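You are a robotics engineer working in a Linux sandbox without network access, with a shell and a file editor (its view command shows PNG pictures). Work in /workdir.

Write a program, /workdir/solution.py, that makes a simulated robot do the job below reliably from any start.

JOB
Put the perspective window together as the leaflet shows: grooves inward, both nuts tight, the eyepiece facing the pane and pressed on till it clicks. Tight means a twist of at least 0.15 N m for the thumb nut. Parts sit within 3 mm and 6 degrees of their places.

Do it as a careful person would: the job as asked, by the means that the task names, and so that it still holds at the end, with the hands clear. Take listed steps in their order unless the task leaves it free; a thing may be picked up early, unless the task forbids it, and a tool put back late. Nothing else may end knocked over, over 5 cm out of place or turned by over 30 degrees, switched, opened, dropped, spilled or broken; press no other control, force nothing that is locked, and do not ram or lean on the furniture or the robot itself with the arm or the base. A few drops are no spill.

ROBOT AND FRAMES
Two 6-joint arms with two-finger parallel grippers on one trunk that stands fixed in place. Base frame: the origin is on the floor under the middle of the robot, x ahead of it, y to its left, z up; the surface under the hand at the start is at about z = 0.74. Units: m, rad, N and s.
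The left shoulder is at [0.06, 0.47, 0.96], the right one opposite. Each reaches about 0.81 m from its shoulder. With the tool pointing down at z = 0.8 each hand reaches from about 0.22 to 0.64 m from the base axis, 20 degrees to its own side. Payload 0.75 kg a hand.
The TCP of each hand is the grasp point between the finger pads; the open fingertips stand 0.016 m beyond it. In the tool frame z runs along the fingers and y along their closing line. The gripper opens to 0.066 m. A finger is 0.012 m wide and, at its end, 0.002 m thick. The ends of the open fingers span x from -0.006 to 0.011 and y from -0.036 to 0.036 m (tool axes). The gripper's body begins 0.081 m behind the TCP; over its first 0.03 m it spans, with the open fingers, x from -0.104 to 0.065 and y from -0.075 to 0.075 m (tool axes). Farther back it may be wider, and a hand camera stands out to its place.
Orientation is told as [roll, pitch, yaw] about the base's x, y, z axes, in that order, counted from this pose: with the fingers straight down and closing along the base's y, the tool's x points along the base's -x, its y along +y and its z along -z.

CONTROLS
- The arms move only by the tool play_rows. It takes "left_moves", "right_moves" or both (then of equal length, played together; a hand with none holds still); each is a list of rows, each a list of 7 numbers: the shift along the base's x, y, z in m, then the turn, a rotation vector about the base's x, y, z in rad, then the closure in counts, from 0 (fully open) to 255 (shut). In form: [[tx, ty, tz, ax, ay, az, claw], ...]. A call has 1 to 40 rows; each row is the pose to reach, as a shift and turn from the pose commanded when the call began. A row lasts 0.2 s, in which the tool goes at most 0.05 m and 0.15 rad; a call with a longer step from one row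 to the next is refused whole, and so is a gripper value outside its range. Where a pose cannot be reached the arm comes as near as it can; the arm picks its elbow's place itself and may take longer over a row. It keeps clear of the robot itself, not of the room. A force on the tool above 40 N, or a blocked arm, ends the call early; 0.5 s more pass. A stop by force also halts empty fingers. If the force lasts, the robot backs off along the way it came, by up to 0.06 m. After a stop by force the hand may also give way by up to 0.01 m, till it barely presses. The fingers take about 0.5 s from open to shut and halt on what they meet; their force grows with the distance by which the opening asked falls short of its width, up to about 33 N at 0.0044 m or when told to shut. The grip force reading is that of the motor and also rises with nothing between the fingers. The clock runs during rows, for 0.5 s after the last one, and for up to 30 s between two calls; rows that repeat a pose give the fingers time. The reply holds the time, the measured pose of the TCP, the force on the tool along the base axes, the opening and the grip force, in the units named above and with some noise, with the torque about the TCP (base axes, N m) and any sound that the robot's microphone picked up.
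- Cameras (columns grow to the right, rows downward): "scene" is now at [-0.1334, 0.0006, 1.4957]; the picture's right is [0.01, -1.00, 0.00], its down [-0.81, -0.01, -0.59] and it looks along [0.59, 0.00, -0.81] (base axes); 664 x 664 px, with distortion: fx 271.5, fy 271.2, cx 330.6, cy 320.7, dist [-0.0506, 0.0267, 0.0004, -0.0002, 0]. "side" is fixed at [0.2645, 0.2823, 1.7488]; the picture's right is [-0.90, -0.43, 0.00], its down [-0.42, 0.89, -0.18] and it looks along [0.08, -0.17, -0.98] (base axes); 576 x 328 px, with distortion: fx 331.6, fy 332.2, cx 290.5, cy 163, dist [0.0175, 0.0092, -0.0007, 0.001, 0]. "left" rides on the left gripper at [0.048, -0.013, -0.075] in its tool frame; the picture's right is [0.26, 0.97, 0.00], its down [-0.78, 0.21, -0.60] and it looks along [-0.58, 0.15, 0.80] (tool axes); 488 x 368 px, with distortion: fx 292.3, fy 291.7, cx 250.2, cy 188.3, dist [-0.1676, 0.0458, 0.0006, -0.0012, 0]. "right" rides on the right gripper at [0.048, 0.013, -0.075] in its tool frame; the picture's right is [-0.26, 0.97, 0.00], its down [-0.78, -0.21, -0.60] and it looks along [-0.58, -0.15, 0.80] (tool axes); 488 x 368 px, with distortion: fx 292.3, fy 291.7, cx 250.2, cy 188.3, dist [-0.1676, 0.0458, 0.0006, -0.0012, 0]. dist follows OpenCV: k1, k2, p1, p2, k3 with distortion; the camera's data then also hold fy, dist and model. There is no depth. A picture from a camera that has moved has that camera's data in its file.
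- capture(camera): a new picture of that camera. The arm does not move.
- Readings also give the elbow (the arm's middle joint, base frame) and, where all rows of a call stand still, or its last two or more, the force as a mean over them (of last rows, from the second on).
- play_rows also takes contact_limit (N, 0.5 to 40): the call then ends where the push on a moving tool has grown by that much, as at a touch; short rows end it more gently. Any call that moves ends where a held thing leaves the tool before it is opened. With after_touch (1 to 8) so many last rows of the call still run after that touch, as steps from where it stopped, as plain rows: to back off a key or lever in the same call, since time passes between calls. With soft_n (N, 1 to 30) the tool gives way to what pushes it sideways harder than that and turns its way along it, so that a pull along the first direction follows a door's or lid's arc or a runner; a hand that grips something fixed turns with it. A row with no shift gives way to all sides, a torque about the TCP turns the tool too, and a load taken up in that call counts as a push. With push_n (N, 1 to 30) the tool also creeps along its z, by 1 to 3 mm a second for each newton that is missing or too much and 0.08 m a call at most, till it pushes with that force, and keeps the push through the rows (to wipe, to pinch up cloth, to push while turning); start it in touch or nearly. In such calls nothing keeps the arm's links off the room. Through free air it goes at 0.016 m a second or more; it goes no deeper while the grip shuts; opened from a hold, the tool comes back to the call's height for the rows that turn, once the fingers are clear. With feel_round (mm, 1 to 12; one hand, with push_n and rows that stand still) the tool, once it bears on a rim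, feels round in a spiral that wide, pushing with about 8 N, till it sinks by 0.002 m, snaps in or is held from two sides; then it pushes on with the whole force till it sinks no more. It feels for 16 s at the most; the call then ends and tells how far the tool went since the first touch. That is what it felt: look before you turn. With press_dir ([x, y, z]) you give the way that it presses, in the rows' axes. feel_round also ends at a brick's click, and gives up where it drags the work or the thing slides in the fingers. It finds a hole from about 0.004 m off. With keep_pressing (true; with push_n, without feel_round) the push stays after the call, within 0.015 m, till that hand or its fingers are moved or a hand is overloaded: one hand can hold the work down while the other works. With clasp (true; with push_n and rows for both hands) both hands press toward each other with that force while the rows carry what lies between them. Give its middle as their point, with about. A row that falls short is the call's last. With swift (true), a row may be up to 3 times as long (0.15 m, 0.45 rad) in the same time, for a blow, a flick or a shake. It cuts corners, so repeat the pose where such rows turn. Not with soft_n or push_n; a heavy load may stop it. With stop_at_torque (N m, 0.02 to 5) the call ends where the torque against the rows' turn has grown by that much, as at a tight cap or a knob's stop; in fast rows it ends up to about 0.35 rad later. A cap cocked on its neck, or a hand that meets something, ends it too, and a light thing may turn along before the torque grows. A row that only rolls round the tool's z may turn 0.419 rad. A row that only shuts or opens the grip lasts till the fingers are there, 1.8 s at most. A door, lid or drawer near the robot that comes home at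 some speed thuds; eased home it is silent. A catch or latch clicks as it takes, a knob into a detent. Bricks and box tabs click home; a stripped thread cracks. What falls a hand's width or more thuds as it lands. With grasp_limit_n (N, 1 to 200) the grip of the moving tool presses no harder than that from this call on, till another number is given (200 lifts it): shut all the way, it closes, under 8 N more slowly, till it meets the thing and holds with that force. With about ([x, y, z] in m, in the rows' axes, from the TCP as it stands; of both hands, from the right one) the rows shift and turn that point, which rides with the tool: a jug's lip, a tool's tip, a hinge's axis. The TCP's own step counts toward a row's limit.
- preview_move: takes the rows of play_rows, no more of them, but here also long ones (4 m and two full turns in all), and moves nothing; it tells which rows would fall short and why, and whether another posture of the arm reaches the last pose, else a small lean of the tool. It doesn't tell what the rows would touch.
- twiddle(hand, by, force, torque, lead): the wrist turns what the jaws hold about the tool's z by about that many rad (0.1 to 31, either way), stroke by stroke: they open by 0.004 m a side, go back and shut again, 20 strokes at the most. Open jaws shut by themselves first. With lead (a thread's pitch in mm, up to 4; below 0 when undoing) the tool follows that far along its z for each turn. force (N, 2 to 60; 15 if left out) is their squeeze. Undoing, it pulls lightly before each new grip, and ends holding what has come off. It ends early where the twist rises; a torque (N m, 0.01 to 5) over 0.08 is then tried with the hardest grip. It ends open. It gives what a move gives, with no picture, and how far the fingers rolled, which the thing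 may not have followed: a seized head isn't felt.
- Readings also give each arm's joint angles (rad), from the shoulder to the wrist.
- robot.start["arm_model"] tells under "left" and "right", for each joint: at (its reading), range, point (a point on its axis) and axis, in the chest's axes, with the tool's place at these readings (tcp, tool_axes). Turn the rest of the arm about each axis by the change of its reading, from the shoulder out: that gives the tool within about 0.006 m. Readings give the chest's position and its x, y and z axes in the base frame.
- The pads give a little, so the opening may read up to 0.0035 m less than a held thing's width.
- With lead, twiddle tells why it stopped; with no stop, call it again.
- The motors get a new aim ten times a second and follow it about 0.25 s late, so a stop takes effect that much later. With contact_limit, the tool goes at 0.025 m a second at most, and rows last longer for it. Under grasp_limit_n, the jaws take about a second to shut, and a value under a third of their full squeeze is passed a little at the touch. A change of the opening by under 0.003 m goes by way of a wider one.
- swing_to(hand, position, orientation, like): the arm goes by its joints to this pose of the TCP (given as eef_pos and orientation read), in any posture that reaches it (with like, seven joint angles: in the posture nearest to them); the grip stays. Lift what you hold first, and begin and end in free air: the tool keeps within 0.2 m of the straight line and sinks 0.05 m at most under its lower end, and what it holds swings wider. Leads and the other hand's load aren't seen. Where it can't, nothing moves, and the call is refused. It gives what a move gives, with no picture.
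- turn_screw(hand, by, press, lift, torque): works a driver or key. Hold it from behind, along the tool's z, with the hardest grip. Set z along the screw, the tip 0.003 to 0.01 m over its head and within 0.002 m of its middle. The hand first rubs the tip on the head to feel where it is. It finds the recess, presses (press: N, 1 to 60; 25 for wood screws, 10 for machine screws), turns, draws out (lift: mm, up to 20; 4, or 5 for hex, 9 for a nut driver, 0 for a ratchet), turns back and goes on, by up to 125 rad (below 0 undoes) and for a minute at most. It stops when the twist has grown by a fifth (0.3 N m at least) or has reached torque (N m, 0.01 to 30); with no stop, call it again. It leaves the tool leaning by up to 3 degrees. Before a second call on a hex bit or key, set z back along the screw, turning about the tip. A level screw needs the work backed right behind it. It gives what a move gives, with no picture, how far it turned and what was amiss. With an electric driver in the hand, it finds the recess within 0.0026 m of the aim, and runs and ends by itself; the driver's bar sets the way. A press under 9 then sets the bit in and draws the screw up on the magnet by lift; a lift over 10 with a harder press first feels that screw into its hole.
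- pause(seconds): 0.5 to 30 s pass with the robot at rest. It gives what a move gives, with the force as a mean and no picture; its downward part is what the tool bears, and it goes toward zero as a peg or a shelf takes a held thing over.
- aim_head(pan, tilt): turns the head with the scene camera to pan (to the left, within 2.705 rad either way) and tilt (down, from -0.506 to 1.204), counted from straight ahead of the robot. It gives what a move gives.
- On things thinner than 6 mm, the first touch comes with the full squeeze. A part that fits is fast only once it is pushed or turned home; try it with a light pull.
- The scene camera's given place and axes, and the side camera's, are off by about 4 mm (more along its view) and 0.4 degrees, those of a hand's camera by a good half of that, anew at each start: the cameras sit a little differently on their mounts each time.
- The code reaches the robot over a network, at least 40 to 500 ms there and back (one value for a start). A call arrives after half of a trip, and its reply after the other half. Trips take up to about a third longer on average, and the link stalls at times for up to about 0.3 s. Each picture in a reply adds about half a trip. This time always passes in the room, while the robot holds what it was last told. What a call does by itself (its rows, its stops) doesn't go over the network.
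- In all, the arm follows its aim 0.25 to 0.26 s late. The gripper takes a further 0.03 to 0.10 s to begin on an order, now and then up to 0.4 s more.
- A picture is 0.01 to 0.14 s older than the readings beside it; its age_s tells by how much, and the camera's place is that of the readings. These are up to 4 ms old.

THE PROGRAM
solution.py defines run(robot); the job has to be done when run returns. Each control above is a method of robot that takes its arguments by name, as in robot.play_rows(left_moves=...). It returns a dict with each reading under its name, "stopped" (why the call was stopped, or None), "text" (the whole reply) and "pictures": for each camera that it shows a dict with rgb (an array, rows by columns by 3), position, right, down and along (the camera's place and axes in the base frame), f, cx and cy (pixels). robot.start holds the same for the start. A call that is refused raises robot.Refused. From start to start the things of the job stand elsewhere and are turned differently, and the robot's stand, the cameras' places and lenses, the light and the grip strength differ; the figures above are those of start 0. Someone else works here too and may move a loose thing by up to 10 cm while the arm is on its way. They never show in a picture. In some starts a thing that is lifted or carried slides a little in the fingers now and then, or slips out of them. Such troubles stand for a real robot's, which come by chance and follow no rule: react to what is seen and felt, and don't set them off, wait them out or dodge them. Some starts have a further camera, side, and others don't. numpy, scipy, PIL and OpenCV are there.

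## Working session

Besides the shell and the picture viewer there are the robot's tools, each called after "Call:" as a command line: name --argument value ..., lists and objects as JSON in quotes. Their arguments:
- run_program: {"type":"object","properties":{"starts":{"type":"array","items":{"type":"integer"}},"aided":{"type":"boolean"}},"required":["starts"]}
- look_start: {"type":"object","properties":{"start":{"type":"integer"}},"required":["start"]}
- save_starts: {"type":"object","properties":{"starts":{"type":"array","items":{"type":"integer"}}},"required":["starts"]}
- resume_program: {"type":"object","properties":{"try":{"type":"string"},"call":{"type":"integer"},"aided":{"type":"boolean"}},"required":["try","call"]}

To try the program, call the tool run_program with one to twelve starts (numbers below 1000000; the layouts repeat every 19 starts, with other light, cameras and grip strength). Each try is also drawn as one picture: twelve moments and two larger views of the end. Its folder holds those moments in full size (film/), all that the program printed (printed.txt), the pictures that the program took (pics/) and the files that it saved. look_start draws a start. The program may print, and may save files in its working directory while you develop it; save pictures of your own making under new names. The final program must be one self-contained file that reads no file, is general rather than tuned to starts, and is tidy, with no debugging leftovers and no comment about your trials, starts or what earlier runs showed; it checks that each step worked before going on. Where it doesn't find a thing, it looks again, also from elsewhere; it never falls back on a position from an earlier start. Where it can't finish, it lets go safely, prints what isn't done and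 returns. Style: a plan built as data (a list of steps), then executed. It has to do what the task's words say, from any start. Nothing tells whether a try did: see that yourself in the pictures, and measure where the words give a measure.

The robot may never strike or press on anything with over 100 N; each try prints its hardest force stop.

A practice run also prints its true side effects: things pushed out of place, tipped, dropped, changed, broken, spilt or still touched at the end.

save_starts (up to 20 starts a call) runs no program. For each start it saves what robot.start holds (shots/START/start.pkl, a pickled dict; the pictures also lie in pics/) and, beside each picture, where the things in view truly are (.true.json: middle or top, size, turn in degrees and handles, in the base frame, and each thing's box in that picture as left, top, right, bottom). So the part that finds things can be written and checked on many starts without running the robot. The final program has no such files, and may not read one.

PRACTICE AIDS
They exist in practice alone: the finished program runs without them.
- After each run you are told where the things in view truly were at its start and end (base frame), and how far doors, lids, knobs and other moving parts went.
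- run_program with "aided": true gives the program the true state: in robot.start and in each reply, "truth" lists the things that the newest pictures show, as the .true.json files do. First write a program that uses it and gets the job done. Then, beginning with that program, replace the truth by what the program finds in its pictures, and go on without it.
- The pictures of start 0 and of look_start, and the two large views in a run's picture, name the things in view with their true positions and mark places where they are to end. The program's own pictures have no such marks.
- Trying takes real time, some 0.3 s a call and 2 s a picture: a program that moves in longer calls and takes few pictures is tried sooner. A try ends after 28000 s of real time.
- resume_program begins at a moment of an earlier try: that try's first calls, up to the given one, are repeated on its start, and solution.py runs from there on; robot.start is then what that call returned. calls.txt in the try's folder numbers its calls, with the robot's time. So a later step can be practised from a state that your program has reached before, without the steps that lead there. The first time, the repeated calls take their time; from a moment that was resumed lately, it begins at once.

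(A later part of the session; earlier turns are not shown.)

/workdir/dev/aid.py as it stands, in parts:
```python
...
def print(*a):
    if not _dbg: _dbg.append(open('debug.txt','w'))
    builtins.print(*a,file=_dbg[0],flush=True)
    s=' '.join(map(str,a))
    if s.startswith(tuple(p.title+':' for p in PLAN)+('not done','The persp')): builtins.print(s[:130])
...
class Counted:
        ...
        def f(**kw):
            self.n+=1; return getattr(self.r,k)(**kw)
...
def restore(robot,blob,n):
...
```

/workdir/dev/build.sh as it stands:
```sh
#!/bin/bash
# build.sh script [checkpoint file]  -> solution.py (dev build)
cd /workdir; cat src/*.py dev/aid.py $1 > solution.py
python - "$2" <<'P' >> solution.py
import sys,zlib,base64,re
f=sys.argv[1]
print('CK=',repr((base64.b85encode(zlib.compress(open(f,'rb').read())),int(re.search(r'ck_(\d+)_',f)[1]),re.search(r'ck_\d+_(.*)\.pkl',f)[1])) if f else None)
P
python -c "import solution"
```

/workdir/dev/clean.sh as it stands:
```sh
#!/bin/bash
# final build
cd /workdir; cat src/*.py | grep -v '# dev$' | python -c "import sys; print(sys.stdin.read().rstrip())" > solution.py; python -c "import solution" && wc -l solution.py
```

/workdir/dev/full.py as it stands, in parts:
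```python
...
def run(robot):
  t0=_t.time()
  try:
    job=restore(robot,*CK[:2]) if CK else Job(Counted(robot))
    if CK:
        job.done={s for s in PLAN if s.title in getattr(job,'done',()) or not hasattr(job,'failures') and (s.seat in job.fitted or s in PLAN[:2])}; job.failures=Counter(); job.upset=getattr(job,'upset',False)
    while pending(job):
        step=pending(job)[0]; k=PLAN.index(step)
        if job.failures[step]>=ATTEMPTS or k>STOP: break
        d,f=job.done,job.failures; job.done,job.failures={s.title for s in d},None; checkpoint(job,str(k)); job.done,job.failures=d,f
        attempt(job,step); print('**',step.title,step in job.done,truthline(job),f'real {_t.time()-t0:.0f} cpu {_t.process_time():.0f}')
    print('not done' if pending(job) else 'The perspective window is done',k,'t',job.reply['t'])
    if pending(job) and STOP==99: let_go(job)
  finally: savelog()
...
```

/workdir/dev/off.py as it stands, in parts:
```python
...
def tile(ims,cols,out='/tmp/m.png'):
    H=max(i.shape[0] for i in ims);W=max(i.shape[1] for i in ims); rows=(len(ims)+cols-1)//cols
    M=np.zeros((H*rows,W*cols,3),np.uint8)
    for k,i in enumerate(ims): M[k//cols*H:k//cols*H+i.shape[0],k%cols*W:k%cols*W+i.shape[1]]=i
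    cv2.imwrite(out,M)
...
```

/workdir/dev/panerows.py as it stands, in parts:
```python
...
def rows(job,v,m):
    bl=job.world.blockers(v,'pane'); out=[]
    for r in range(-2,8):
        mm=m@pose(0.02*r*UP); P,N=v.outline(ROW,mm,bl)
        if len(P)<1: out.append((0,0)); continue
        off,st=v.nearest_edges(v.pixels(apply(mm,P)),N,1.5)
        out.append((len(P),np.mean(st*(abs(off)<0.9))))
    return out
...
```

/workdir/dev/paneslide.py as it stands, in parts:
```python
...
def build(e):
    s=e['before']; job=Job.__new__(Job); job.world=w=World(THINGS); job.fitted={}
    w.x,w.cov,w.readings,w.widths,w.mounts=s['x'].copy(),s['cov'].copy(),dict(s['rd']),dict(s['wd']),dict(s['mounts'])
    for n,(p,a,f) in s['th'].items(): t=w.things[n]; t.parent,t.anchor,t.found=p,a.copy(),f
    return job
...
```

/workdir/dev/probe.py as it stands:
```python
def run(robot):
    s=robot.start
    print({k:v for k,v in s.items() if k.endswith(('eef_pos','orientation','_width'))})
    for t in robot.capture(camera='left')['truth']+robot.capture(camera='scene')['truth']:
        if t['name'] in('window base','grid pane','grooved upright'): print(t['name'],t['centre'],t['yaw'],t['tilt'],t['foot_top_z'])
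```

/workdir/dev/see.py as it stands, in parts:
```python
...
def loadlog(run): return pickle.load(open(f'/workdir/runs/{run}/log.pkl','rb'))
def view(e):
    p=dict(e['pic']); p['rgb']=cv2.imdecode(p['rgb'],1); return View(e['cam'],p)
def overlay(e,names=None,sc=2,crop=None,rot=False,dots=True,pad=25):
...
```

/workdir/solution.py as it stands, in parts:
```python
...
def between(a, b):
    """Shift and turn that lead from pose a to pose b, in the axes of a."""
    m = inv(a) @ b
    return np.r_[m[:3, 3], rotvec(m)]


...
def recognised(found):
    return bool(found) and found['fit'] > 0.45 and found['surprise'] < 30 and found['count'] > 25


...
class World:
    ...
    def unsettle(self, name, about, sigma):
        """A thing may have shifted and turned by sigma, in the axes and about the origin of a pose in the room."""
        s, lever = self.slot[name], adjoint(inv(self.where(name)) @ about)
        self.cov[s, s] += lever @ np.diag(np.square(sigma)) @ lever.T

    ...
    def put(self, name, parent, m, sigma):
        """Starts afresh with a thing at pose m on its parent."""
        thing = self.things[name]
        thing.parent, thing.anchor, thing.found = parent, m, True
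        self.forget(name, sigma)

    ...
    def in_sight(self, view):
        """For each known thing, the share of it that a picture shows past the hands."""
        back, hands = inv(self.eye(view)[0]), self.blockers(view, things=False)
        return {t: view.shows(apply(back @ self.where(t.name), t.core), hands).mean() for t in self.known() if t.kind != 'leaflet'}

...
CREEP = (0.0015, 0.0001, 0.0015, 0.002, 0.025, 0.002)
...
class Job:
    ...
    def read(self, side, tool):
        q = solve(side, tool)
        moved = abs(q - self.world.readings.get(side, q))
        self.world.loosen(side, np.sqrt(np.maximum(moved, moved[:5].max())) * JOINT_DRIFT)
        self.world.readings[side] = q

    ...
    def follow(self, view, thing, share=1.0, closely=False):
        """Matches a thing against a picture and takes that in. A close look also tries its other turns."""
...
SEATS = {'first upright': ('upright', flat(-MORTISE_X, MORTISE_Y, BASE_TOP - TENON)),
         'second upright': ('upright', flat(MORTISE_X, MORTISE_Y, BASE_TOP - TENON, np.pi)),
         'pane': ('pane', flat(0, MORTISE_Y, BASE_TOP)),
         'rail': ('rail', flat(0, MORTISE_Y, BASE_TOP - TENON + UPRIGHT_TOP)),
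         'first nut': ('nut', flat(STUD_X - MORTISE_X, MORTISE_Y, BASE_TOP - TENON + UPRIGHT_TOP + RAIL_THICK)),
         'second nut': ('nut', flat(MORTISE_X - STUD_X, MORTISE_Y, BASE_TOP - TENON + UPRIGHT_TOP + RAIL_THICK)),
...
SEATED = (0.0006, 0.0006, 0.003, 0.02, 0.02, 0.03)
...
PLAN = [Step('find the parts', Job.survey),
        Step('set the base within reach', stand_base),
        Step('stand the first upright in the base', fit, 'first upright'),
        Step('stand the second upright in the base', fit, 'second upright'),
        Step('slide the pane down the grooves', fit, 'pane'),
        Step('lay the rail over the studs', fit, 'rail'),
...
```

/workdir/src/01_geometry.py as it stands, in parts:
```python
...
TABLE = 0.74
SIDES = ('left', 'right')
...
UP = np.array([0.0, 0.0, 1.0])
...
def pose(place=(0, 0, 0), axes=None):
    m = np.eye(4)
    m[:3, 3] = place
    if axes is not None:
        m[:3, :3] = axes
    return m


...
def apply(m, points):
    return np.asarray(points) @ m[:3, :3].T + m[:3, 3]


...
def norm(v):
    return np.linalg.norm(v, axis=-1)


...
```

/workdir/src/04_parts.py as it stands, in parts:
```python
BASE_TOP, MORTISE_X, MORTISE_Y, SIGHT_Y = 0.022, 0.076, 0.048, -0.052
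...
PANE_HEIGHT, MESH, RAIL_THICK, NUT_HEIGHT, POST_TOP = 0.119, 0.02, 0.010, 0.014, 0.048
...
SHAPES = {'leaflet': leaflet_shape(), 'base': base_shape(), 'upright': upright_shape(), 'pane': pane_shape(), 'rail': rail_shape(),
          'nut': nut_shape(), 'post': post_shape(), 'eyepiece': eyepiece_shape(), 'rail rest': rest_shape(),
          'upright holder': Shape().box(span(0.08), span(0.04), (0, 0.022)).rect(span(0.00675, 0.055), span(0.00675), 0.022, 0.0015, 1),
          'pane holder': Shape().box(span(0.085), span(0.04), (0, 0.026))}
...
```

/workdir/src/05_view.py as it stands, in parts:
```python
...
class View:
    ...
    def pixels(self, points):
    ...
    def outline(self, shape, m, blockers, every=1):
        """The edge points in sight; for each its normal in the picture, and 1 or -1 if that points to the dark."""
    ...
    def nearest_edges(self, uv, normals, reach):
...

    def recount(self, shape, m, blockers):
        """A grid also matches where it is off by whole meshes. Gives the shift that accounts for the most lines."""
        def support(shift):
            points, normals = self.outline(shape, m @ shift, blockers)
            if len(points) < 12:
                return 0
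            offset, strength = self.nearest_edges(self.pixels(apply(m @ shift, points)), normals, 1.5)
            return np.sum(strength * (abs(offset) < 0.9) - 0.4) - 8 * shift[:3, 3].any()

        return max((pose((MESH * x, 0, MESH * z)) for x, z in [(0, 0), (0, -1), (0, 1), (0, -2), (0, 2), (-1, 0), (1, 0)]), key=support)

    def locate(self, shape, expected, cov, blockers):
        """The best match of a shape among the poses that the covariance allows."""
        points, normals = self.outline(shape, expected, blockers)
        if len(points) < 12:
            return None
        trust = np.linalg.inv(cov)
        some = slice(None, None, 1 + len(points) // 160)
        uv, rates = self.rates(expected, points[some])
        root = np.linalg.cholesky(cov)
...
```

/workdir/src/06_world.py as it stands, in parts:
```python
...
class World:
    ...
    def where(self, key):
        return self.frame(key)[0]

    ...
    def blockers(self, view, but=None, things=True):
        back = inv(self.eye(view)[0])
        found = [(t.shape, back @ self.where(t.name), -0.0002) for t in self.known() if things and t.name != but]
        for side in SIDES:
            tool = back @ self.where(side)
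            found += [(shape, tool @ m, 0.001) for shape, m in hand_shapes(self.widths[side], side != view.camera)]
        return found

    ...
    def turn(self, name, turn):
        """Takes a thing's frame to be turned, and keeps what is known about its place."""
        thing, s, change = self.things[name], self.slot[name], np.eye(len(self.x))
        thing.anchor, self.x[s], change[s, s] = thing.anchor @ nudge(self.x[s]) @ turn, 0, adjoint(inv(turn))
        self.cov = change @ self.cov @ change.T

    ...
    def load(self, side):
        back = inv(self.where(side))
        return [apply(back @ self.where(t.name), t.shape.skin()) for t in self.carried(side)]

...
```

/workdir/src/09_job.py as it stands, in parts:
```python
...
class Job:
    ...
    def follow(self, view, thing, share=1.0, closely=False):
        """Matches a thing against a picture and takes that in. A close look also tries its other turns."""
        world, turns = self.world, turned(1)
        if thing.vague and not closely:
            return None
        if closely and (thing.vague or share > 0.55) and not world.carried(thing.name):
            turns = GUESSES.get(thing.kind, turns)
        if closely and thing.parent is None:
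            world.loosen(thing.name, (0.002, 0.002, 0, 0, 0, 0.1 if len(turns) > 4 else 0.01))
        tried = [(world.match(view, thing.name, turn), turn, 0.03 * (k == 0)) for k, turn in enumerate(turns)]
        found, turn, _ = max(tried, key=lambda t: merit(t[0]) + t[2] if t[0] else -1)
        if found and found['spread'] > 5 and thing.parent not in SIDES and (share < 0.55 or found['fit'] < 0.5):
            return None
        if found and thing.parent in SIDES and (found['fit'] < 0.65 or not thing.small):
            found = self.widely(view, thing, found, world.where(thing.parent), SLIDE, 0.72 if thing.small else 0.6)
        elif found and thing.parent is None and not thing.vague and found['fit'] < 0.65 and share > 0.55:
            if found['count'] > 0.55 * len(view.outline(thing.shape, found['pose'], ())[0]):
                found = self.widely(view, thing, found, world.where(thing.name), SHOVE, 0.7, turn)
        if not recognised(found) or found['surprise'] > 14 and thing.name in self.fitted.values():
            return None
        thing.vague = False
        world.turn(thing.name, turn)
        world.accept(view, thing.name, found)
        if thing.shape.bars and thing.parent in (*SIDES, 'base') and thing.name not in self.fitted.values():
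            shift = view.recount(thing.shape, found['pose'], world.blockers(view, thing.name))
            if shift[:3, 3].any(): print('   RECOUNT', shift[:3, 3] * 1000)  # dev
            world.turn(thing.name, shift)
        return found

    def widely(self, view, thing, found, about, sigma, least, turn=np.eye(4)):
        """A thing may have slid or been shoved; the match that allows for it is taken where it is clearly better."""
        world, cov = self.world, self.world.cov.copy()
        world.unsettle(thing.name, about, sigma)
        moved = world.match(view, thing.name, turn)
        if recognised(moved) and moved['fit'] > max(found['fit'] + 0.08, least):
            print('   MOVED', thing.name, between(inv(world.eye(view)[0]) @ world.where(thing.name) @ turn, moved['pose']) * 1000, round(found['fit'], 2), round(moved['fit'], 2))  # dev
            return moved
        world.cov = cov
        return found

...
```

```bash
cd /workdir; python - <<'E'
from dev.ed import sub
sub('05',"return max((pose((MESH * x, 0, MESH * z)) for x, z in [(0, 0), (0, -1), (0, 1), (0, -2), (0, 2), (-1, 0), (1, 0)]), key=support)","return max((pose(rows * MESH * UP) for rows in range(-2, 3)), key=support)")
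sub('05',"off by whole meshes.","off by whole rows.")
E
dev/clean.sh; cat > /tmp/t.py <<'E'
from dev.paneslide import *
def support(v,sh,m,bl):
    P,N=v.outline(sh,m,bl)
    if len(P)<12: return 0
    off,st=v.nearest_edges(v.pixels(apply(m,P)),N,1.5)
    return np.sum(st*(abs(off)<0.9)-0.4)
seated,held=pickle.load(open('/tmp/other.pkl','rb')); R=[]
for run,i,e in seated:
    job=build(e); v=view(e); f=e['res']['pane']; bl=job.world.blockers(v,'pane')
    S=[support(v,SHAPES['pane'],f['pose']@pose((0,0,.02*b)),bl) for b in (0,1,-1,2,-2)]
    R.append((min(S[0]-np.array(S[1:])),run,i,f['fit'],f['count'],S[0]-np.array(S[1:])))
for r in sorted(R,key=lambda r:r[0])[:10]: print(r)
E
OMP_NUM_THREADS=1 python /tmp/t.py
```

```text
2311 solution.py
(np.float32(-3.4333496), '168', 103, 0.7838081121444702, 341, array([41.4, -3.4, 82.3, -1.9], dtype=float32))
(np.float32(0.07167435), '142', 66, 0.6129451394081116, 277, array([16.4,  0.7, 35.7,  0.1], dtype=float32))
(np.float64(0.2411956787109375), '182', 51, 0.7238920331001282, 288, array([54.7,  0.2, 90.8,  6.1]))
(np.float32(0.41831207), '187', 93, 0.732455313205719, 304, array([37.3,  0.4, 73.5,  2.4], dtype=float32))
(np.float32(2.8698883), '184', 70, 0.6339450478553772, 793, array([ 48.9,   2.9, 163.3,  41.7], dtype=float32))
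(np.float32(4.1900864), '168', 101, 0.8749824166297913, 248, array([ 41.7,   8.4, 112.5,   4.2], dtype=float32))
(np.float32(5.455963), '187', 91, 0.8220635056495667, 223, array([33.8,  7.7, 82.7,  5.5], dtype=float32))
(np.float32(7.821808), '136', 83, 0.5589916110038757, 730, array([28. ,  7.8, 62.9, 40.2], dtype=float32))
(np.float32(10.915115), '152', 125, 0.7727362513542175, 562, array([ 69.1,  10.9, 115.1,  37.8], dtype=float32))
(np.float64(16.695648193359375), '171', 140, 0.5591363310813904, 637, array([17.2, 16.7, 60.5, 92.3]))
```

```bash
cd /workdir; python - <<'E'
from dev.ed import sub,cut
cut('05','    def recount(self','    def locate(self','''    def support(self, shape, m, blockers):
        """By how much the edge points that the picture bears out outweigh the others."""
        points, normals = self.outline(shape, m, blockers)
        if len(points) < 12:
            return 0.0
        offset, strength = self.nearest_edges(self.pixels(apply(m, points)), normals, 1.5)
        return np.sum(strength * (abs(offset) < 0.9) - 0.4)

''')
cut('09',"        if thing.shape.bars and thing.parent in","    def widely(",'''        if thing.kind == 'pane' and thing.parent in (*SIDES, 'base') and 'pane' not in self.fitted:
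            self.count_rows(view, thing, found['pose'])
        return found

    def count_rows(self, view, pane, m):
        """The grid also matches where it is off by whole rows; its true place accounts for the most lines."""
        world, blockers = self.world, self.world.blockers(view, pane.name)
        room = int(np.clip((world.where(pane.name)[2, 3] + 0.005 - TABLE - BASE_TOP) / MESH, 0, 2))
        rows = max(range(-room, 3), key=lambda k: view.support(pane.shape, m @ pose(k * MESH * UP), blockers) + 8 * (k == 0))
        if rows: print('   RECOUNT', rows)  # dev
        world.turn(pane.name, pose(rows * MESH * UP))

''')
E
dev/clean.sh; cat > /tmp/t.py <<'E'
from dev.paneslide import *
seated,held=pickle.load(open('/tmp/other.pkl','rb')); bad=0; n=0
for run,i,e in seated+pickle.load(open('/tmp/paneall.pkl','rb')):
    job=build(e); v=view(e); w=job.world; f=e['res']['pane']; b=w.where('pane'); job.count_rows(v,w.things['pane'],f['pose']); n+=1
    if norm(w.where('pane')[:3,3]-b[:3,3])>.001: bad+=1; print(run,i)
print(n,bad)
E
OMP_NUM_THREADS=1 python /tmp/t.py; OMP_NUM_THREADS=1 python dev/paneslide.py | awk '{print $7,$8,$9,$10,$11,$12,$13}' | tr ' ' '\n' | cut -d/ -f1 | sort | uniq -c; grep -n "^def run" -B2 -A3 dev/full.py | head -5
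```

```text
2314 solution.py
243 0
    139 0
     27 1
      2 2
9-        if c: d=min(c,key=lambda d:norm(d[:3])); out+=f" {seat} {d[:3]*1000} {np.degrees(d[5]):.0f}"
10-    return out
11:def run(robot):
12-  t0=_t.time()
13-  try:
```

```bash
cd /workdir; sed 's/^STOP=99/STOP=4/' dev/full.py > dev/upto.py; dev/build.sh dev/upto.py
```

```text
(no output)
```

Call:
run_program --starts '[235,228,219,207]' --aided true

```text
start 235: the program ran to its end; ended at 592 s after 253 calls; force stops 0; side effects: none; picture: runs/055_start235/film.png
truly, at the start (base frame, m): window base middle [0.447, 0.043, 0.751], turned 48.0 degrees; grooved upright middle [0.401, 0.422, 0.825], turned -169.0 degrees; grooved upright middle [0.412, 0.368, 0.825], turned -169.0 degrees; grid pane middle [0.511, -0.237, 0.805], turned -85.0 degrees; top rail middle [0.343, -0.322, 0.759], turned -72.0 degrees; sight post middle [0.292, 0.041, 0.769], turned 129.0 degrees; thumb nut middle [0.501, 0.227, 0.747], turned -86.0 degrees; thumb nut middle [0.546, 0.304, 0.747], turned -70.0 degrees; eyepiece middle [0.615, 0.102, 0.76], turned 125.0 degrees; upright holder middle [0.412, 0.368, 0.751], turned -79.0 degrees; pane holder middle [0.511, -0.237, 0.753], turned -85.0 degrees; rail rest middle [0.343, -0.322, 0.747], turned -72.0 degrees; leaflet middle [0.783, 0.124, 0.873], turned -84.0 degrees
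truly, at the end (base frame, m): window base middle [0.446, 0.043, 0.751], turned 48.0 degrees; grooved upright middle [0.359, 0.018, 0.825], turned 48.0 degrees; grooved upright middle [0.461, 0.131, 0.825], turned -132.0 degrees; grid pane middle [0.409, 0.074, 0.821], turned -132.0 degrees; top rail middle [0.343, -0.322, 0.759], turned -72.0 degrees; sight post middle [0.292, 0.041, 0.769], turned 129.0 degrees; thumb nut middle [0.501, 0.227, 0.747], turned -86.0 degrees; thumb nut middle [0.546, 0.304, 0.747], turned -70.0 degrees; eyepiece middle [0.615, 0.102, 0.76], turned 125.0 degrees; upright holder middle [0.411, 0.368, 0.751], turned -78.0 degrees; pane holder middle [0.511, -0.237, 0.753], turned -85.0 degrees; leaflet middle [0.783, 0.124, 0.873], turned -84.0 degrees; rail rest middle [0.343, -0.322, 0.747], turned -72.0 degrees
slide the pane down the grooves: the pane cannot be held over its place
not done 5 t 590.1

start 228: the program ran to its end; ended at 643 s after 279 calls; force stops 1, the hardest at 40 N; side effects: none; picture: runs/055_start228/film.png
truly, at the start (base frame, m): window base middle [0.512, 0.025, 0.751], turned 81.0 degrees; grooved upright middle [0.352, 0.388, 0.825], turned -166.0 degrees; grooved upright middle [0.365, 0.334, 0.825], turned -166.0 degrees; grid pane middle [0.422, -0.218, 0.805], turned -86.0 degrees; top rail middle [0.308, -0.163, 0.759], turned -106.0 degrees; sight post middle [0.377, 0.026, 0.769], turned 35.0 degrees; thumb nut middle [0.3, 0.059, 0.747], turned -164.0 degrees; thumb nut middle [0.539, 0.322, 0.747], turned -161.0 degrees; eyepiece middle [0.508, -0.125, 0.76], turned 60.0 degrees; rail rest middle [0.308, -0.163, 0.747], turned -106.0 degrees; pane holder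 middle [0.422, -0.218, 0.753], turned -86.0 degrees; upright holder middle [0.365, 0.334, 0.751], turned -76.0 degrees
truly, at the end (base frame, m): window base middle [0.34, 0.097, 0.751], turned 91.0 degrees; grooved upright middle [0.293, 0.02, 0.825], turned 91.0 degrees; grooved upright middle [0.29, 0.172, 0.825], turned -89.0 degrees; grid pane middle [0.292, 0.096, 0.821], turned 91.0 degrees; top rail middle [0.308, -0.163, 0.759], turned -106.0 degrees; sight post middle [0.571, 0.228, 0.769], turned 45.0 degrees; thumb nut middle [0.495, 0.426, 0.747], turned -113.0 degrees; thumb nut middle [0.539, 0.322, 0.747], turned -161.0 degrees; eyepiece middle [0.552, -0.198, 0.76], turned 91.0 degrees; upright holder middle [0.365, 0.335, 0.751], turned -76.0 degrees; rail rest middle [0.308, -0.163, 0.747], turned -106.0 degrees; pane holder middle [0.42, -0.218, 0.753], turned -86.0 degrees
set the base within reach: the hands were stopped at the base
slide the pane down the grooves: the pane and the base are not seen well enough
not done 5 t 642.3

start 219: the program ran to its end; ended at 620 s after 253 calls; force stops 0; side effects: none; picture: runs/055_start219/film.png
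truly, at the start (base frame, m): window base middle [0.499, -0.076, 0.751], turned -89.0 degrees; grooved upright middle [0.463, 0.264, 0.825], turned 153.0 degrees; grooved upright middle [0.438, 0.215, 0.825], turned 153.0 degrees; grid pane middle [0.576, -0.312, 0.805], turned -66.0 degrees; top rail middle [0.365, -0.338, 0.759], turned -52.0 degrees; sight post middle [0.323, -0.102, 0.769], turned 48.0 degrees; thumb nut middle [0.334, 0.36, 0.747], turned 107.0 degrees; thumb nut middle [0.446, 0.34, 0.747], turned 35.0 degrees; eyepiece middle [0.545, 0.08, 0.76], turned 47.0 degrees; upright holder middle [0.438, 0.215, 0.751], turned -117.0 degrees; rail rest middle [0.365, -0.338, 0.747], turned -52.0 degrees; pane holder middle [0.576, -0.312, 0.753], turned -66.0 degrees
truly, at the end (base frame, m): window base middle [0.426, -0.034, 0.751], turned 55.0 degrees; grooved upright middle [0.342, -0.068, 0.825], turned 54.0 degrees; grooved upright middle [0.431, 0.056, 0.825], turned -125.0 degrees; grid pane middle [0.386, -0.005, 0.821], turned 55.0 degrees; top rail middle [0.365, -0.338, 0.759], turned -52.0 degrees; sight post middle [0.492, -0.475, 0.769], turned 0.0 degrees; thumb nut middle [0.334, 0.36, 0.747], turned 107.0 degrees; thumb nut middle [0.446, 0.34, 0.747], turned 35.0 degrees; eyepiece middle [0.547, 0.148, 0.76], turned 0.0 degrees; upright holder middle [0.434, 0.217, 0.751], turned -116.0 degrees; rail rest middle [0.365, -0.338, 0.747], turned -52.0 degrees; pane holder middle [0.575, -0.313, 0.753], turned -65.0 degrees; leaflet middle [0.782, 0.032, 0.873], turned -92.0 degrees
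set the base within reach: the base is not where it was
not done 5 t 618.8

start 207: the program ran to its end; ended at 487 s after 203 calls; force stops 0; side effects: none; picture: runs/055_start207/film.png
truly, at the start (base frame, m): window base middle [0.492, -0.102, 0.751], turned -78.0 degrees; grooved upright middle [0.526, 0.249, 0.825], turned 164.0 degrees; grooved upright middle [0.511, 0.196, 0.825], turned 164.0 degrees; grid pane middle [0.503, -0.494, 0.805], turned -90.0 degrees; top rail middle [0.318, -0.421, 0.759], turned -55.0 degrees; sight post middle [0.391, 0.29, 0.769], turned 178.0 degrees; thumb nut middle [0.411, 0.168, 0.747], turned -117.0 degrees; thumb nut middle [0.361, -0.13, 0.747], turned 8.0 degrees; eyepiece middle [0.356, -0.008, 0.76], turned 161.0 degrees; upright holder middle [0.511, 0.196, 0.751], turned -106.0 degrees; rail rest middle [0.318, -0.421, 0.747], turned -55.0 degrees; pane holder middle [0.503, -0.494, 0.753], turned -90.0 degrees
truly, at the end (base frame, m): window base middle [0.336, 0.01, 0.751], turned -98.0 degrees; grooved upright middle [0.373, -0.072, 0.825], turned 82.0 degrees; grooved upright middle [0.394, 0.08, 0.825], turned -98.0 degrees; grid pane middle [0.383, 0.003, 0.821], turned -98.0 degrees; top rail middle [0.318, -0.421, 0.759], turned -55.0 degrees; sight post middle [0.391, 0.29, 0.769], turned 178.0 degrees; thumb nut middle [0.411, 0.168, 0.747], turned -117.0 degrees; thumb nut middle [0.346, -0.276, 0.747], turned 4.0 degrees; eyepiece middle [0.3, 0.225, 0.76], turned -180.0 degrees; upright holder middle [0.511, 0.197, 0.751], turned -106.0 degrees; leaflet middle [0.768, -0.027, 0.873], turned -77.0 degrees
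not done 5 t 485.4
```

```bash
cd /workdir; for s in 235 228; do echo "=== $s"; awk '/== checkpoint 4/{f=1} f' runs/055_start$s/debug.txt | cut -c1-190; done
```

```text
=== 235
== checkpoint 4 call 91 t 232.0
carry pane right 1.46 [ 0.6 -0.  -0.8]
pane:0.68/5 base:0.73/0 [  4.8   1.3 125.2] [ -1.  -60.6   6.4] [0.4 0.4 0.3 3.1 2.6 2.9]
pane:0.69/1 base:0.71/0 [  2.6   1.5 125.1] [  2.7 -56.6   0.9] [0.4 0.4 0.3 2.8 2.6 2.7]
pane:0.71/0 base:0.73/0 [  5.6   1.6 129. ] [  1.8 -66.6   3.6] [0.4 0.3 0.3 2.8 2.5 2.6]
pane:0.69/0 base:0.72/0 [  6.1   1.7 124.1] [  4.  -65.    2.7] [0.4 0.3 0.3 2.7 2.5 2.6]
pane:0.70/0 base:0.73/0 [  3.8   1.7 123.2] [  1.2 -58.1  -1.1] [0.4 0.3 0.3 2.7 2.5 2.6]
     at [  3.9   0.5 117.5] [ -0.2 -59.5   2.8] 
     at [ -1.    1.  113.2] [  4.5 -52.2  -6.1] 
pane:0.69/0 base:0.70/0 [ -2.6   2.6 114.1] [  6.6 -61.7  -1.5] [0.4 0.3 0.3 2.7 2.7 2.6]
pane:0.69/0 base:0.73/0 [ -3.6   2.2 113.9] [  3.9 -59.5   0.1] [0.4 0.3 0.3 2.7 2.7 2.6]
pane:0.67/0 base:0.73/0 [ -0.5   2.2 115.5] [  5.5 -64.2   3.7] [0.4 0.3 0.3 2.7 2.6 2.6]
pane:0.69/0 base:0.71/0 [ -2.5   1.9 114.1] [  4.6 -56.   -0. ] [0.4 0.3 0.3 2.7 2.6 2.6]
pane:0.69/0 base:0.70/0 [ -2.3   2.2 113.1] [  2.  -58.2   0.2] [0.4 0.3 0.3 2.7 2.6 2.6]
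     at [  3.8   1.3 109.5] [  2.3 -83.5   4.4] 
pane:0.69/0 base:0.74/0 [  3.    2.9 108.8] [  4.9 -83.    4.4] [0.4 0.4 0.3 3.5 2.8 3.3]
   ends [  2.4   3.5 121.4   3.    2.9 108.3]
pane:0.70/0 base:0.73/0 [  4.6   0.7 123.9] [  3.1 -68.9   3.7] [0.4 0.4 0.3 3.7 2.7 3.3]
     at [  3.5   0.2 116.1] [  4.4 -54.1  -5.7] 
     at [ -1.8   2.3 111.1] [  1.  -49.4   0.1] 
pane:0.68/0 base:0.76/0 [  0.7   1.2 117.6] [ -0.8 -70.8   3.6] [0.4 0.4 0.3 3.  2.7 2.8]
pane:0.69/0 base:0.77/0 [ -7.3   0.  108.9] [ -1.  -47.2  -2.1] [0.4 0.3 0.3 2.8 2.7 2.7]
pane:0.68/0 base:0.74/0 [ -1.9   1.8 115.9] [  6.8 -64.2   3.1] [0.4 0.3 0.3 2.7 2.6 2.6]
pane:0.68/0 base:0.74/0 [ -0.2   0.4 115.2] [ -0.8 -66.   -5.6] [0.4 0.3 0.3 2.7 2.6 2.6]
pane:0.68/0 base:0.74/0 [ -3.7  -0.4 107.2] [  0.7 -52.3   6.5] [0.4 0.3 0.3 2.7 2.7 2.6]
slide the pane down the grooves: the pane cannot be held over its place
** slide the pane down the grooves False base [447.  44.] 48 est [-3.   7.3  8.3] second upright [-0.2 -0.4  0. ] 0 real 702 cpu 92
== checkpoint 4 call 211 t 490.6
pane:0.67/3 base:0.74/0 [  4.9   0.7 124.9] [  3.2 -61.6   4.2] [0.4 0.4 0.3 2.8 2.7 2.7]
     at [  2.8  -0.3 114. ] [  2.9 -52.4  -4.2] 
     at [ -3.2   0.  110.5] [ -2.  -45.8  -6.5] 
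pane:0.69/1 base:0.75/0 [ -1.8   0.8 114.7] [  3.  -60.8   1.4] [0.4 0.4 0.3 2.7 2.8 2.7]
     at [ -1.1  -0.9 106.1] [ -0.9 -60.5  -7.5] 
pane:0.68/0 base:0.72/0 [ -2.2   0.6 105.8] [  2.2 -58.6  -7. ] [0.5 0.4 0.4 3.6 3.1 3.4]
   ends [ -2.5  -0.5 114.6  -2.2   0.6 105.4]
     at [-3.1 -1.4 99.7] [-1.4 18.  -1.2] 
pane:0.67/0 base:0.70/0 [-3.8  0.1 99.6] [ 1.  18.5 -0.5] [0.5 0.4 0.4 3.6 3.2 3.6]
   ends [-3.8  0.  96.8 -3.8  0.1 99.7]
     at [-1.  -1.7  0.7] [ 0.7 -6.1 -5.4] 
     at [-2.  -1.5  0.8] [-4.  -2.4 -1.8] 
     at [-2.4 -1.6  1. ] [ 0.4 -0.   3.6] 
   sits pane:0.65/3 base:0.68/1 [-0.8  0.5  0.7  5.1 -3.5  1.6] [0.4 0.4 0.7 4.1 4.3 4. ]
** slide the pane down the grooves True base [446.  43.] 48 est [-2.6  7.  12.4] pane [-1.7  0.2  0. ] 180 real 840 cpu 104
not done 5 t 590.1
=== 228
== checkpoint 4 call 167 t 417.3
carry pane right 0.37 [-0.4  0.  -0.9]
pane:0.76/17 base:0.85/1 [ -6.3  -0.2 118.9] [ 0.3 78.   0.9] [0.4 0.4 0.3 3.2 2.5 3.1]
pane:0.76/0 base:0.83/0 [ -4.7   0.6 124. ] [ 3.1 61.4 -4.1] [0.3 0.4 0.3 2.9 2.4 2.9]
     at [ -3.9   1.5 118.1] [ 5.  59.   2.4] 
     at [  1.2  -0.1 113. ] [ 0.6 50.1  4.6] 
pane:0.76/0 base:0.81/0 [  1.6  -1.  116. ] [ 2.  60.1  2.8] [0.3 0.4 0.3 2.8 2.5 2.9]
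pane:0.76/13 base:0.74/0 [  0.1   0.2 107.9] [ 3.2 81.4 -0.5] [0.3 0.4 0.3 2.8 2.5 2.8]
pane:0.75/11 base:0.80/0 [  8.4   1.3 121.2] [ 5.2 -8.6  2.4] [0.3 0.4 0.3 2.8 2.6 2.8]
pane:- base:0.81/1 [  2.   -0.7 113.6] [ 2.2 58.3 -1.2] [ 3.   0.5  1.5  3.5 25.1  3.8]
pane:- base:0.80/5 [  1.8   0.1 112.8] [-0.1 61.1 -1.1] [ 3.   0.5  1.5  3.5 25.1  3.9]
pane:- base:0.88/2 [  2.1   0.2 112.4] [ 0.2 59.7 -0.5] [ 3.   0.5  1.5  3.5 25.1  4. ]
pane:- base:0.81/3 [  2.3  -0.  112.1] [ 0.4 59.9 -2.7] [ 3.   0.5  1.5  3.5 25.1  4.2]
slide the pane down the grooves: the pane and the base are not seen well enough
** slide the pane down the grooves False base [341. 102.] 90 est [ -1.2  -1.5 -13.3] second upright [-1. -0.  0.] -1 real 758 cpu 121
== checkpoint 4 call 236 t 560.2
pane:0.64/1 base:0.97/0 [  4.4   0.6 123.7] [  0.9 -62.2   1.3] [0.4 0.3 0.4 2.4 2.8 2.3]
     at [  6.4   2.5 116.1] [  5.6 -67.2  -0.6] 
     at [  4.1  -0.4 108.9] [  1.8 -79.6  -2.9] 
     at [  0.6  -0.8 115.6] [  4.3 -67.3   5.6] 
pane:0.61/1 base:0.97/0 [ -1.2  -0.3 114.5] [  0.6 -60.4  -0.4] [0.4 0.3 0.4 2.4 2.8 2.3]
     at [ 2.4 -1.1 95.1] [ -5.  -83.    8.6] 
pane:0.61/0 base:0.96/0 [ 2.5 -1.4 94.9] [ -4.7 -84.9   7.1] [0.5 0.4 0.5 3.  3.2 3. ]
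   ends [  1.9  -0.3 107.7   2.5  -1.5  94.3]
     at [ 5.2 -0.1 94.3] [  4.8 -25.3   6.8] 
pane:0.61/0 base:0.97/0 [ 5.4 -0.4 94.1] [  5.7 -25.    5.3] [0.5 0.4 0.5 3.1 3.3 3. ]
   ends [ 5.3  0.4 97.9  5.4 -0.5 93.9]
     at [ 6.2 -0.7  0.5] [ 0.3 -2.5  6.9] 
     at [6.2 0.1 0.4] [ 0.4 -2.7  2.9] 
     at [6.3 0.2 0.5] [ 2.  -2.7  1.6] 
   sits pane:0.55/1 base:0.96/9 [ 0.3  0.5  0.3  0.8  1.5 -8. ] [0.5 0.3 0.8 3.5 5.3 3.5]
** slide the pane down the grooves True base [340.  97.] 91 est [-0.9 -1.3 -7.6] pane [-0.2  0.   0. ] 0 real 882 cpu 133
not done 5 t 642.3
```

```bash
cd /workdir; for s in 219 207; do echo "=== $s"; awk '/== checkpoint 4/{f=1} f' runs/055_start$s/debug.txt | grep -v "^     at" | cut -c1-170; done; echo; awk '/== checkpoint 1/{f=1} /== checkpoint 2/{f=0} f' runs/055_start228/debug.txt | cut -c1-260
```

```text
=== 219
== checkpoint 4 call 205 t 521.2
carry pane right 0.19 [ 0.1  0.  -1. ]
pane:0.61/0 base:0.69/1 [  4.4  -0.5 123.2] [ -0.6 -64.8  -0.8] [0.5 0.3 0.3 2.6 3.  2.4]
pane:0.62/0 base:0.69/0 [ -0.7   0.3 114.5] [ -0.4 -60.3  -2.3] [0.5 0.3 0.4 2.5 3.  2.4]
pane:0.60/0 base:0.68/0 [ -1.8   0.4 116. ] [  1.7 -59.9  -0.7] [0.5 0.3 0.3 2.5 3.1 2.4]
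pane:0.59/0 base:0.69/1 [ -1.9  -0.4 106.4] [ -1.4 -61.9  -1.5] [0.6 0.4 0.4 3.2 3.4 2.9]
   ends [ -2.2  -0.6 115.8  -1.9  -0.4 106. ]
pane:0.59/0 base:0.68/0 [ -1.2   1.2 104. ] [4.7 8.8 4.9] [0.6 0.4 0.5 3.2 3.4 2.9]
   ends [ -1.2   2.  102.7  -1.2   1.2 104.1]
   sits pane:0.47/1 base:0.64/0 [-0.2  0.5 -0.8  4.2 -1.3 -1.6] [0.5 0.3 0.7 4.  5.5 3.8]
** slide the pane down the grooves True base [426. -34.] 55 est [ 1.4 -2.2 -9.1] pane [0.8 1.4 0. ] 0 real 778 cpu 125
not done 5 t 618.8
=== 207
== checkpoint 4 call 150 t 369.3
carry pane right 0.24 [-0.3  0.  -1. ]
pane:0.78/1 base:0.95/1 [ -3.   -0.8 124.3] [-1.1 56.2 -2.2] [0.3 0.4 0.3 3.6 2.4 3.5]
pane:0.79/0 base:0.96/0 [ -4.6  -1.3 124.9] [-1.6 63.1 -1.9] [0.3 0.4 0.3 3.3 2.4 3.2]
pane:0.78/0 base:0.96/0 [ -4.3  -0.1 125.2] [ 2.2 62.7 -0.6] [0.3 0.4 0.3 3.2 2.3 3.1]
pane:0.76/0 base:0.95/0 [  1.8  -0.6 115. ] [ 0.1 57.6  4.3] [0.3 0.4 0.3 3.1 2.4 3. ]
pane:0.77/0 base:0.95/0 [  1.7  -0.6 105.7] [ 1.1 62.1  1.4] [0.3 0.5 0.3 4.4 2.7 3.8]
   ends [  1.7  -0.6 105.3   2.   -0.8 115.1]
pane:0.78/0 base:0.96/0 [  2.2  -3.8 100.9] [-10.9 -11.3  -3.8] [0.3 0.5 0.3 4.4 2.8 4. ]
   ends [  2.2  -3.8 101.    2.2  -3.3  99.2]
   sits pane:0.74/5 base:0.96/0 [ 1.  -0.9 -0.3 -3.4  2.6 -1. ] [0.3 0.4 0.6 4.9 3.5 4.3]
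** slide the pane down the grooves True base [336.  10.] -98 est [-2.5  1.1 14.7] pane [ 0.4 -0.5  0. ] 0 real 654 cpu 94
not done 5 t 485.4

== checkpoint 1 call 16 t 45.2
stand inf 3.8677083409037234 [340. 100.] 90.0
move nut 1 left [500. 425.] 0.21210575817990776 0.004579503617349547
move post left [575. 225.] 0.28147244625029744 0.08862024915364304
move eyepiece right [ 550. -200.] 0.7215639008479529 0.628765345065424
   felt [513.5  22.8] 80 [ 46.6 184.1 170.8] -12.9 [750.9 751.5] [-14.7, 24.7, 7.5] [-12.9, -22.1, 8.3]
   felt [405.6  72.6] 89 [26.4 66.  14.4] -12.2 [751.4 751.6] [11.0, 4.8, -4.5] [11.0, -0.8, -2.0]
   felt [341.4 102. ] 93 [ -1.9   1.5 -56. ] -11.6 [751.8 752.2] [9.4, 6.7, -2.0] [10.6, -0.8, -1.0]
   [221.0] play_rows {} stopped: stopped in row 4 (left hand): the force on the tool passed its limit at 40 N (the readings are from after the stop); the commanded pose is now the measured one | stops so far: 1, the hardest at 40 N
set the base within reach: the hands were stopped at the base
** set the base within reach False base [340. 100.] 92 est [ -83.6 -169.6 -210.2] real 277 cpu 53
== checkpoint 1 call 79 t 221.0
stand 1.5968091628842345 1.5968091628842345 [341.8  98.9] 91.47040937312681
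** set the base within reach True base [340. 101.] 92 est [-2.1 -1.7 -9.2] real 334 cpu 70
```

```bash
cd /workdir; python dev/see.py 055_start228 | awk '$2>440 && $2<570' | cut -c1-200
```

```text
47 442.4 right pane holder:0.95/1 rail:0.88/0
48 452.1 right base:0.94/1 upright 1:0.68/0
49 460.8 left base:0.89/9 eyepiece:0.75/3 rail rest:0.68/1 pane holder:0.88/0 upright 1:0.75/1 upright 2:0.78/0 rail:0.74/1 pane:0.81/1
50 476.6 right base:0.94/0 upright 1:0.58/1
51 476.6 left base:0.85/1 pane holder:0.89/1 rail rest:0.55/0 upright 1:0.73/9 upright 2:0.71/0 rail:0.76/0 pane:0.76/1
52 487.5 right base:0.95/0 upright 1:0.58/0
53 487.5 left base:0.83/0 pane holder:0.90/0 rail rest:0.51/0 upright 1:0.78/4 upright 2:0.73/1 rail:0.80/0 pane:0.76/0
54 504.9 right base:0.96/0 upright 1:0.78/1
55 504.9 left base:0.81/0 pane holder:0.86/0 rail rest:0.43/0 upright 1:0.78/0 upright 2:0.76/6 rail:0.76/0 pane:0.76/0
56 513.1 right base:0.96/0 upright 1:0.62/0
57 513.1 left base:0.74/0 pane holder:0.90/0 rail rest:0.44/0 upright 1:0.79/0 upright 2:0.75/0 rail:0.77/0 pane:0.76/1
58 527.0 right base:0.96/0 upright 1:0.59/0
59 527.0 left base:0.80/0 pane holder:0.81/0 rail rest:0.45/0 upright 1:0.77/0 upright 2:0.33/7 rail:0.76/0 pane:0.75/11
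60 541.1 right base:0.93/0 upright 1:0.68/1
61 541.1 left base:0.81/1 pane holder:0.81/0 rail rest:0.46/0 upright 1:0.77/0 upright 2:0.51/15 rail:0.76/0 pane:0.75/37
62 548.8 left base:0.80/5 pane holder:0.87/4 post:0.82/1 rail rest:0.63/0 upright holder:0.89/1 upright 2:0.37/5 upright 1:0.85/4 rail:0.70/0 pane:0.73/38
63 552.5 left base:0.88/2 rail rest:0.73/1 upright holder:0.97/0 nut 2:0.90/0 post:0.77/0 pane holder:0.93/0 upright 1:0.77/0 upright 2:0.54/13 rail:0.79/1 pane:0.84/3
64 556.5 left base:0.81/3 pane holder:0.92/1 post:0.84/0 rail rest:0.75/0 upright 2:0.42/1 upright 1:0.86/0 rail:0.71/0 pane:0.73/38
65 560.2 left base:0.87/1 rail rest:0.73/1 upright holder:0.97/0 nut 2:0.91/0 post:0.77/0 pane holder:0.93/0 upright 1:0.79/0 rail:0.81/0 upright 2:0.64/4 pane:0.84/38
```

```bash
cd /workdir; python - <<'E'
from dev.see import *
L=loadlog('055_start228')
ims=[overlay(L[i],['pane'],sc=1.0,rot=True) for i in (49,51,57,59,61,63)]
for im,i in zip(ims,(49,51,57,59,61,63)): cv2.putText(im,str(i),(3,14),0,.5,(0,255,255),1)
tile(ims,3)
np.set_printoptions(precision=1,suppress=True,linewidth=200)
for i in range(48,66):
    for t in L[i].get('truth') or []:
        if t['name']=='grid pane': print(i,L[i]['cam'],t['centre'],t.get('tilt'),t['foot_top_z'],{k:v for k,v in t.items() if 'til' in k or 'lean' in k})
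E
```

```text
48 right [0.294, 0.102, 0.991] 3 [0.928, 1.054] {'tilt': 3}
49 left [0.293, 0.103, 0.992] 3 [0.929, 1.055] {'tilt': 3}
50 right [0.293, 0.104, 0.945] 4 [0.88, 1.01] {'tilt': 4}
51 left [0.293, 0.104, 0.945] 4 [0.88, 1.01] {'tilt': 4}
52 right [0.294, 0.103, 0.949] 4 [0.886, 1.013] {'tilt': 4}
53 left [0.294, 0.103, 0.949] 4 [0.886, 1.013] {'tilt': 4}
54 right [0.292, 0.097, 0.941] 3 [0.877, 1.005] {'tilt': 3}
55 left [0.292, 0.097, 0.941] 3 [0.877, 1.005] {'tilt': 3}
56 right [0.293, 0.097, 0.935] 5 [0.869, 1.0] {'tilt': 5}
57 left [0.293, 0.097, 0.935] 5 [0.869, 1.0] {'tilt': 5}
58 right [0.294, 0.095, 0.942] 1 [0.881, 1.002] {'tilt': 1}
59 left [0.294, 0.095, 0.942] 1 [0.881, 1.002] {'tilt': 1}
60 right [0.293, 0.091, 0.94] 5 [0.874, 1.006] {'tilt': 5}
61 left [0.293, 0.092, 0.94] 5 [0.874, 1.006] {'tilt': 5}
62 left [0.293, 0.091, 0.939] 5 [0.873, 1.005] {'tilt': 5}
63 left [0.293, 0.091, 0.938] 5 [0.873, 1.004] {'tilt': 5}
64 left [0.293, 0.091, 0.938] 5 [0.872, 1.004] {'tilt': 5}
65 left [0.293, 0.091, 0.938] 5 [0.872, 1.004] {'tilt': 5}
```

View /tmp/m.png

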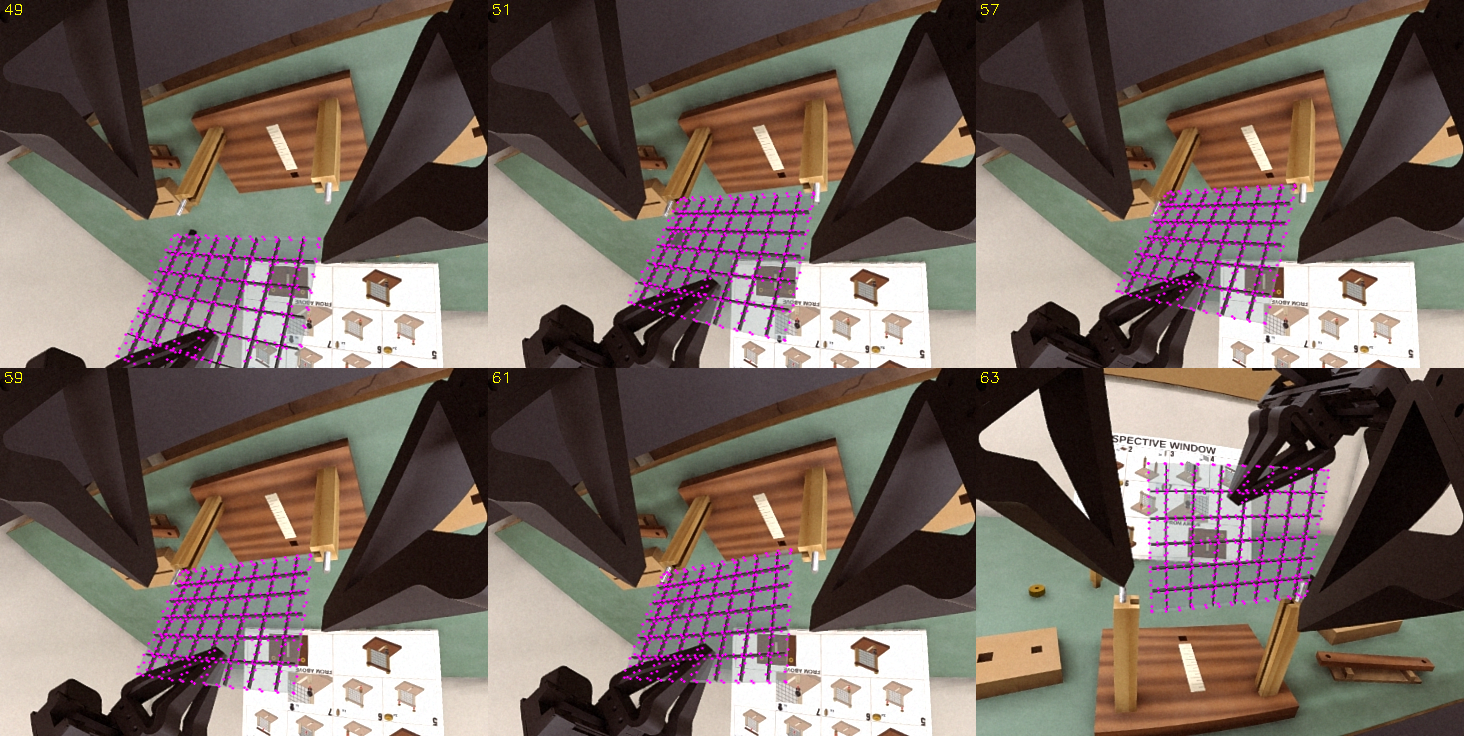

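```bash
cd /workdir; python - <<'E'
from dev.ed import sub
sub('09',"moved['fit'] > max(found['fit'] + 0.08, least):","moved['fit'] > max(found['fit'] + 0.08 if recognised(found) else 0, least):")
E
dev/clean.sh; cat > /tmp/t.py <<'E'
from dev.paneslide import *
L=loadlog('055_start228')
for i in (59,61,62,63,64):
    e=L[i]; job=build(e); v=view(e); w=job.world; t=w.things['pane']; sh=w.in_sight(v)
    if i in (59,61): w.unsettle('pane',w.where(t.parent),CREEP)
    job.follow(v,w.things['base'],sh[w.things['base']]); f=job.follow(v,t,sh[t])
    print(i,f and (round(f['fit'],2),round(f['surprise'])),between(w.where('base')@SEATS['pane'][1],w.where('pane'))*1000)
E
OMP_NUM_THREADS=1 python /tmp/t.py; tail -4 runs/051_start235/calls.txt
python - <<'E'
s=open('/workdir/dev/full.py').read()
s=s.replace("    job=restore(robot,*CK[:2]) if CK else Job(Counted(robot))\n","""    r=Counted(robot); r.start=dict(robot.start,pictures={s:robot.capture(camera=s)['pictures'][s] for s in SIDES}); job=Job(r)
    for seat,name in zip(SEATS,('upright 1','upright 2','pane','rail','nut 1','nut 2')):
        job.world.put(name,'base',SEATS[seat][1],SEATED); job.fitted[seat]=name; job.proud[seat]=0
    job.done=set(PLAN[1:10])
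""")
open('/workdir/dev/hem.py','w').write(s)
E
dev/build.sh dev/hem.py
```

```text
2314 solution.py
59 (0.75, 7) [   -8.5    -1.2   120.6   -14.4    -9.4 -3139.1]
61 (0.74, 19) [ -15.6    0.3  119.2  136.2    5.5 3136.9]
62 (0.72, 3) [ -16.4    0.   117.7  139.3   -4.1 3129.2]
63 (0.84, 3) [ -16.8    0.6  117.7  141.8   -8.1 3132.4]
64 (0.73, 3) [ -16.8    0.2  116.9  142.1   -3.1 3129.6]
716 1731.1 s capture
717 1733.6 s swing_to
718 1734.6 s swing_to
719 1738.6 s play_rows
```

```bash
cd /workdir; ls runs/051_start235/pics | grep scene.png | tr '\n' ' '; ls runs/051_start235/pics/*.png | wc -l; grep -c capture runs/051_start235/calls.txt; python - <<'E'
import glob,os
P=sorted(glob.glob('runs/051_start235/pics/*.png'))
C=[l.split() for l in open('runs/051_start235/calls.txt') if 'capture' in l]
P=[p for p in P if not os.path.basename(p).startswith('000')]
for p,c in zip(P,C):
    if 'scene' in p: print(os.path.basename(p),c)
E
```

```text
000_scene.png 006_scene.png 173_scene.png 466_scene.png 634_scene.png 682_scene.png 698_scene.png 714_scene.png 730_scene.png 746_scene.png 762_scene.png 182
178
006_scene.png ['5', '7.6', 's', 'capture']
173_scene.png ['141', '358.1', 's', 'capture']
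466_scene.png ['415', '990.8', 's', 'capture']
634_scene.png ['577', '1386.5', 's', 'capture']
682_scene.png ['624', '1485.4', 's', 'capture']
698_scene.png ['640', '1528.0', 's', 'capture']
714_scene.png ['656', '1569.3', 's', 'capture']
730_scene.png ['672', '1612.1', 's', 'capture']
746_scene.png ['688', '1654.9', 's', 'capture']
762_scene.png ['704', '1697.3', 's', 'capture']
```

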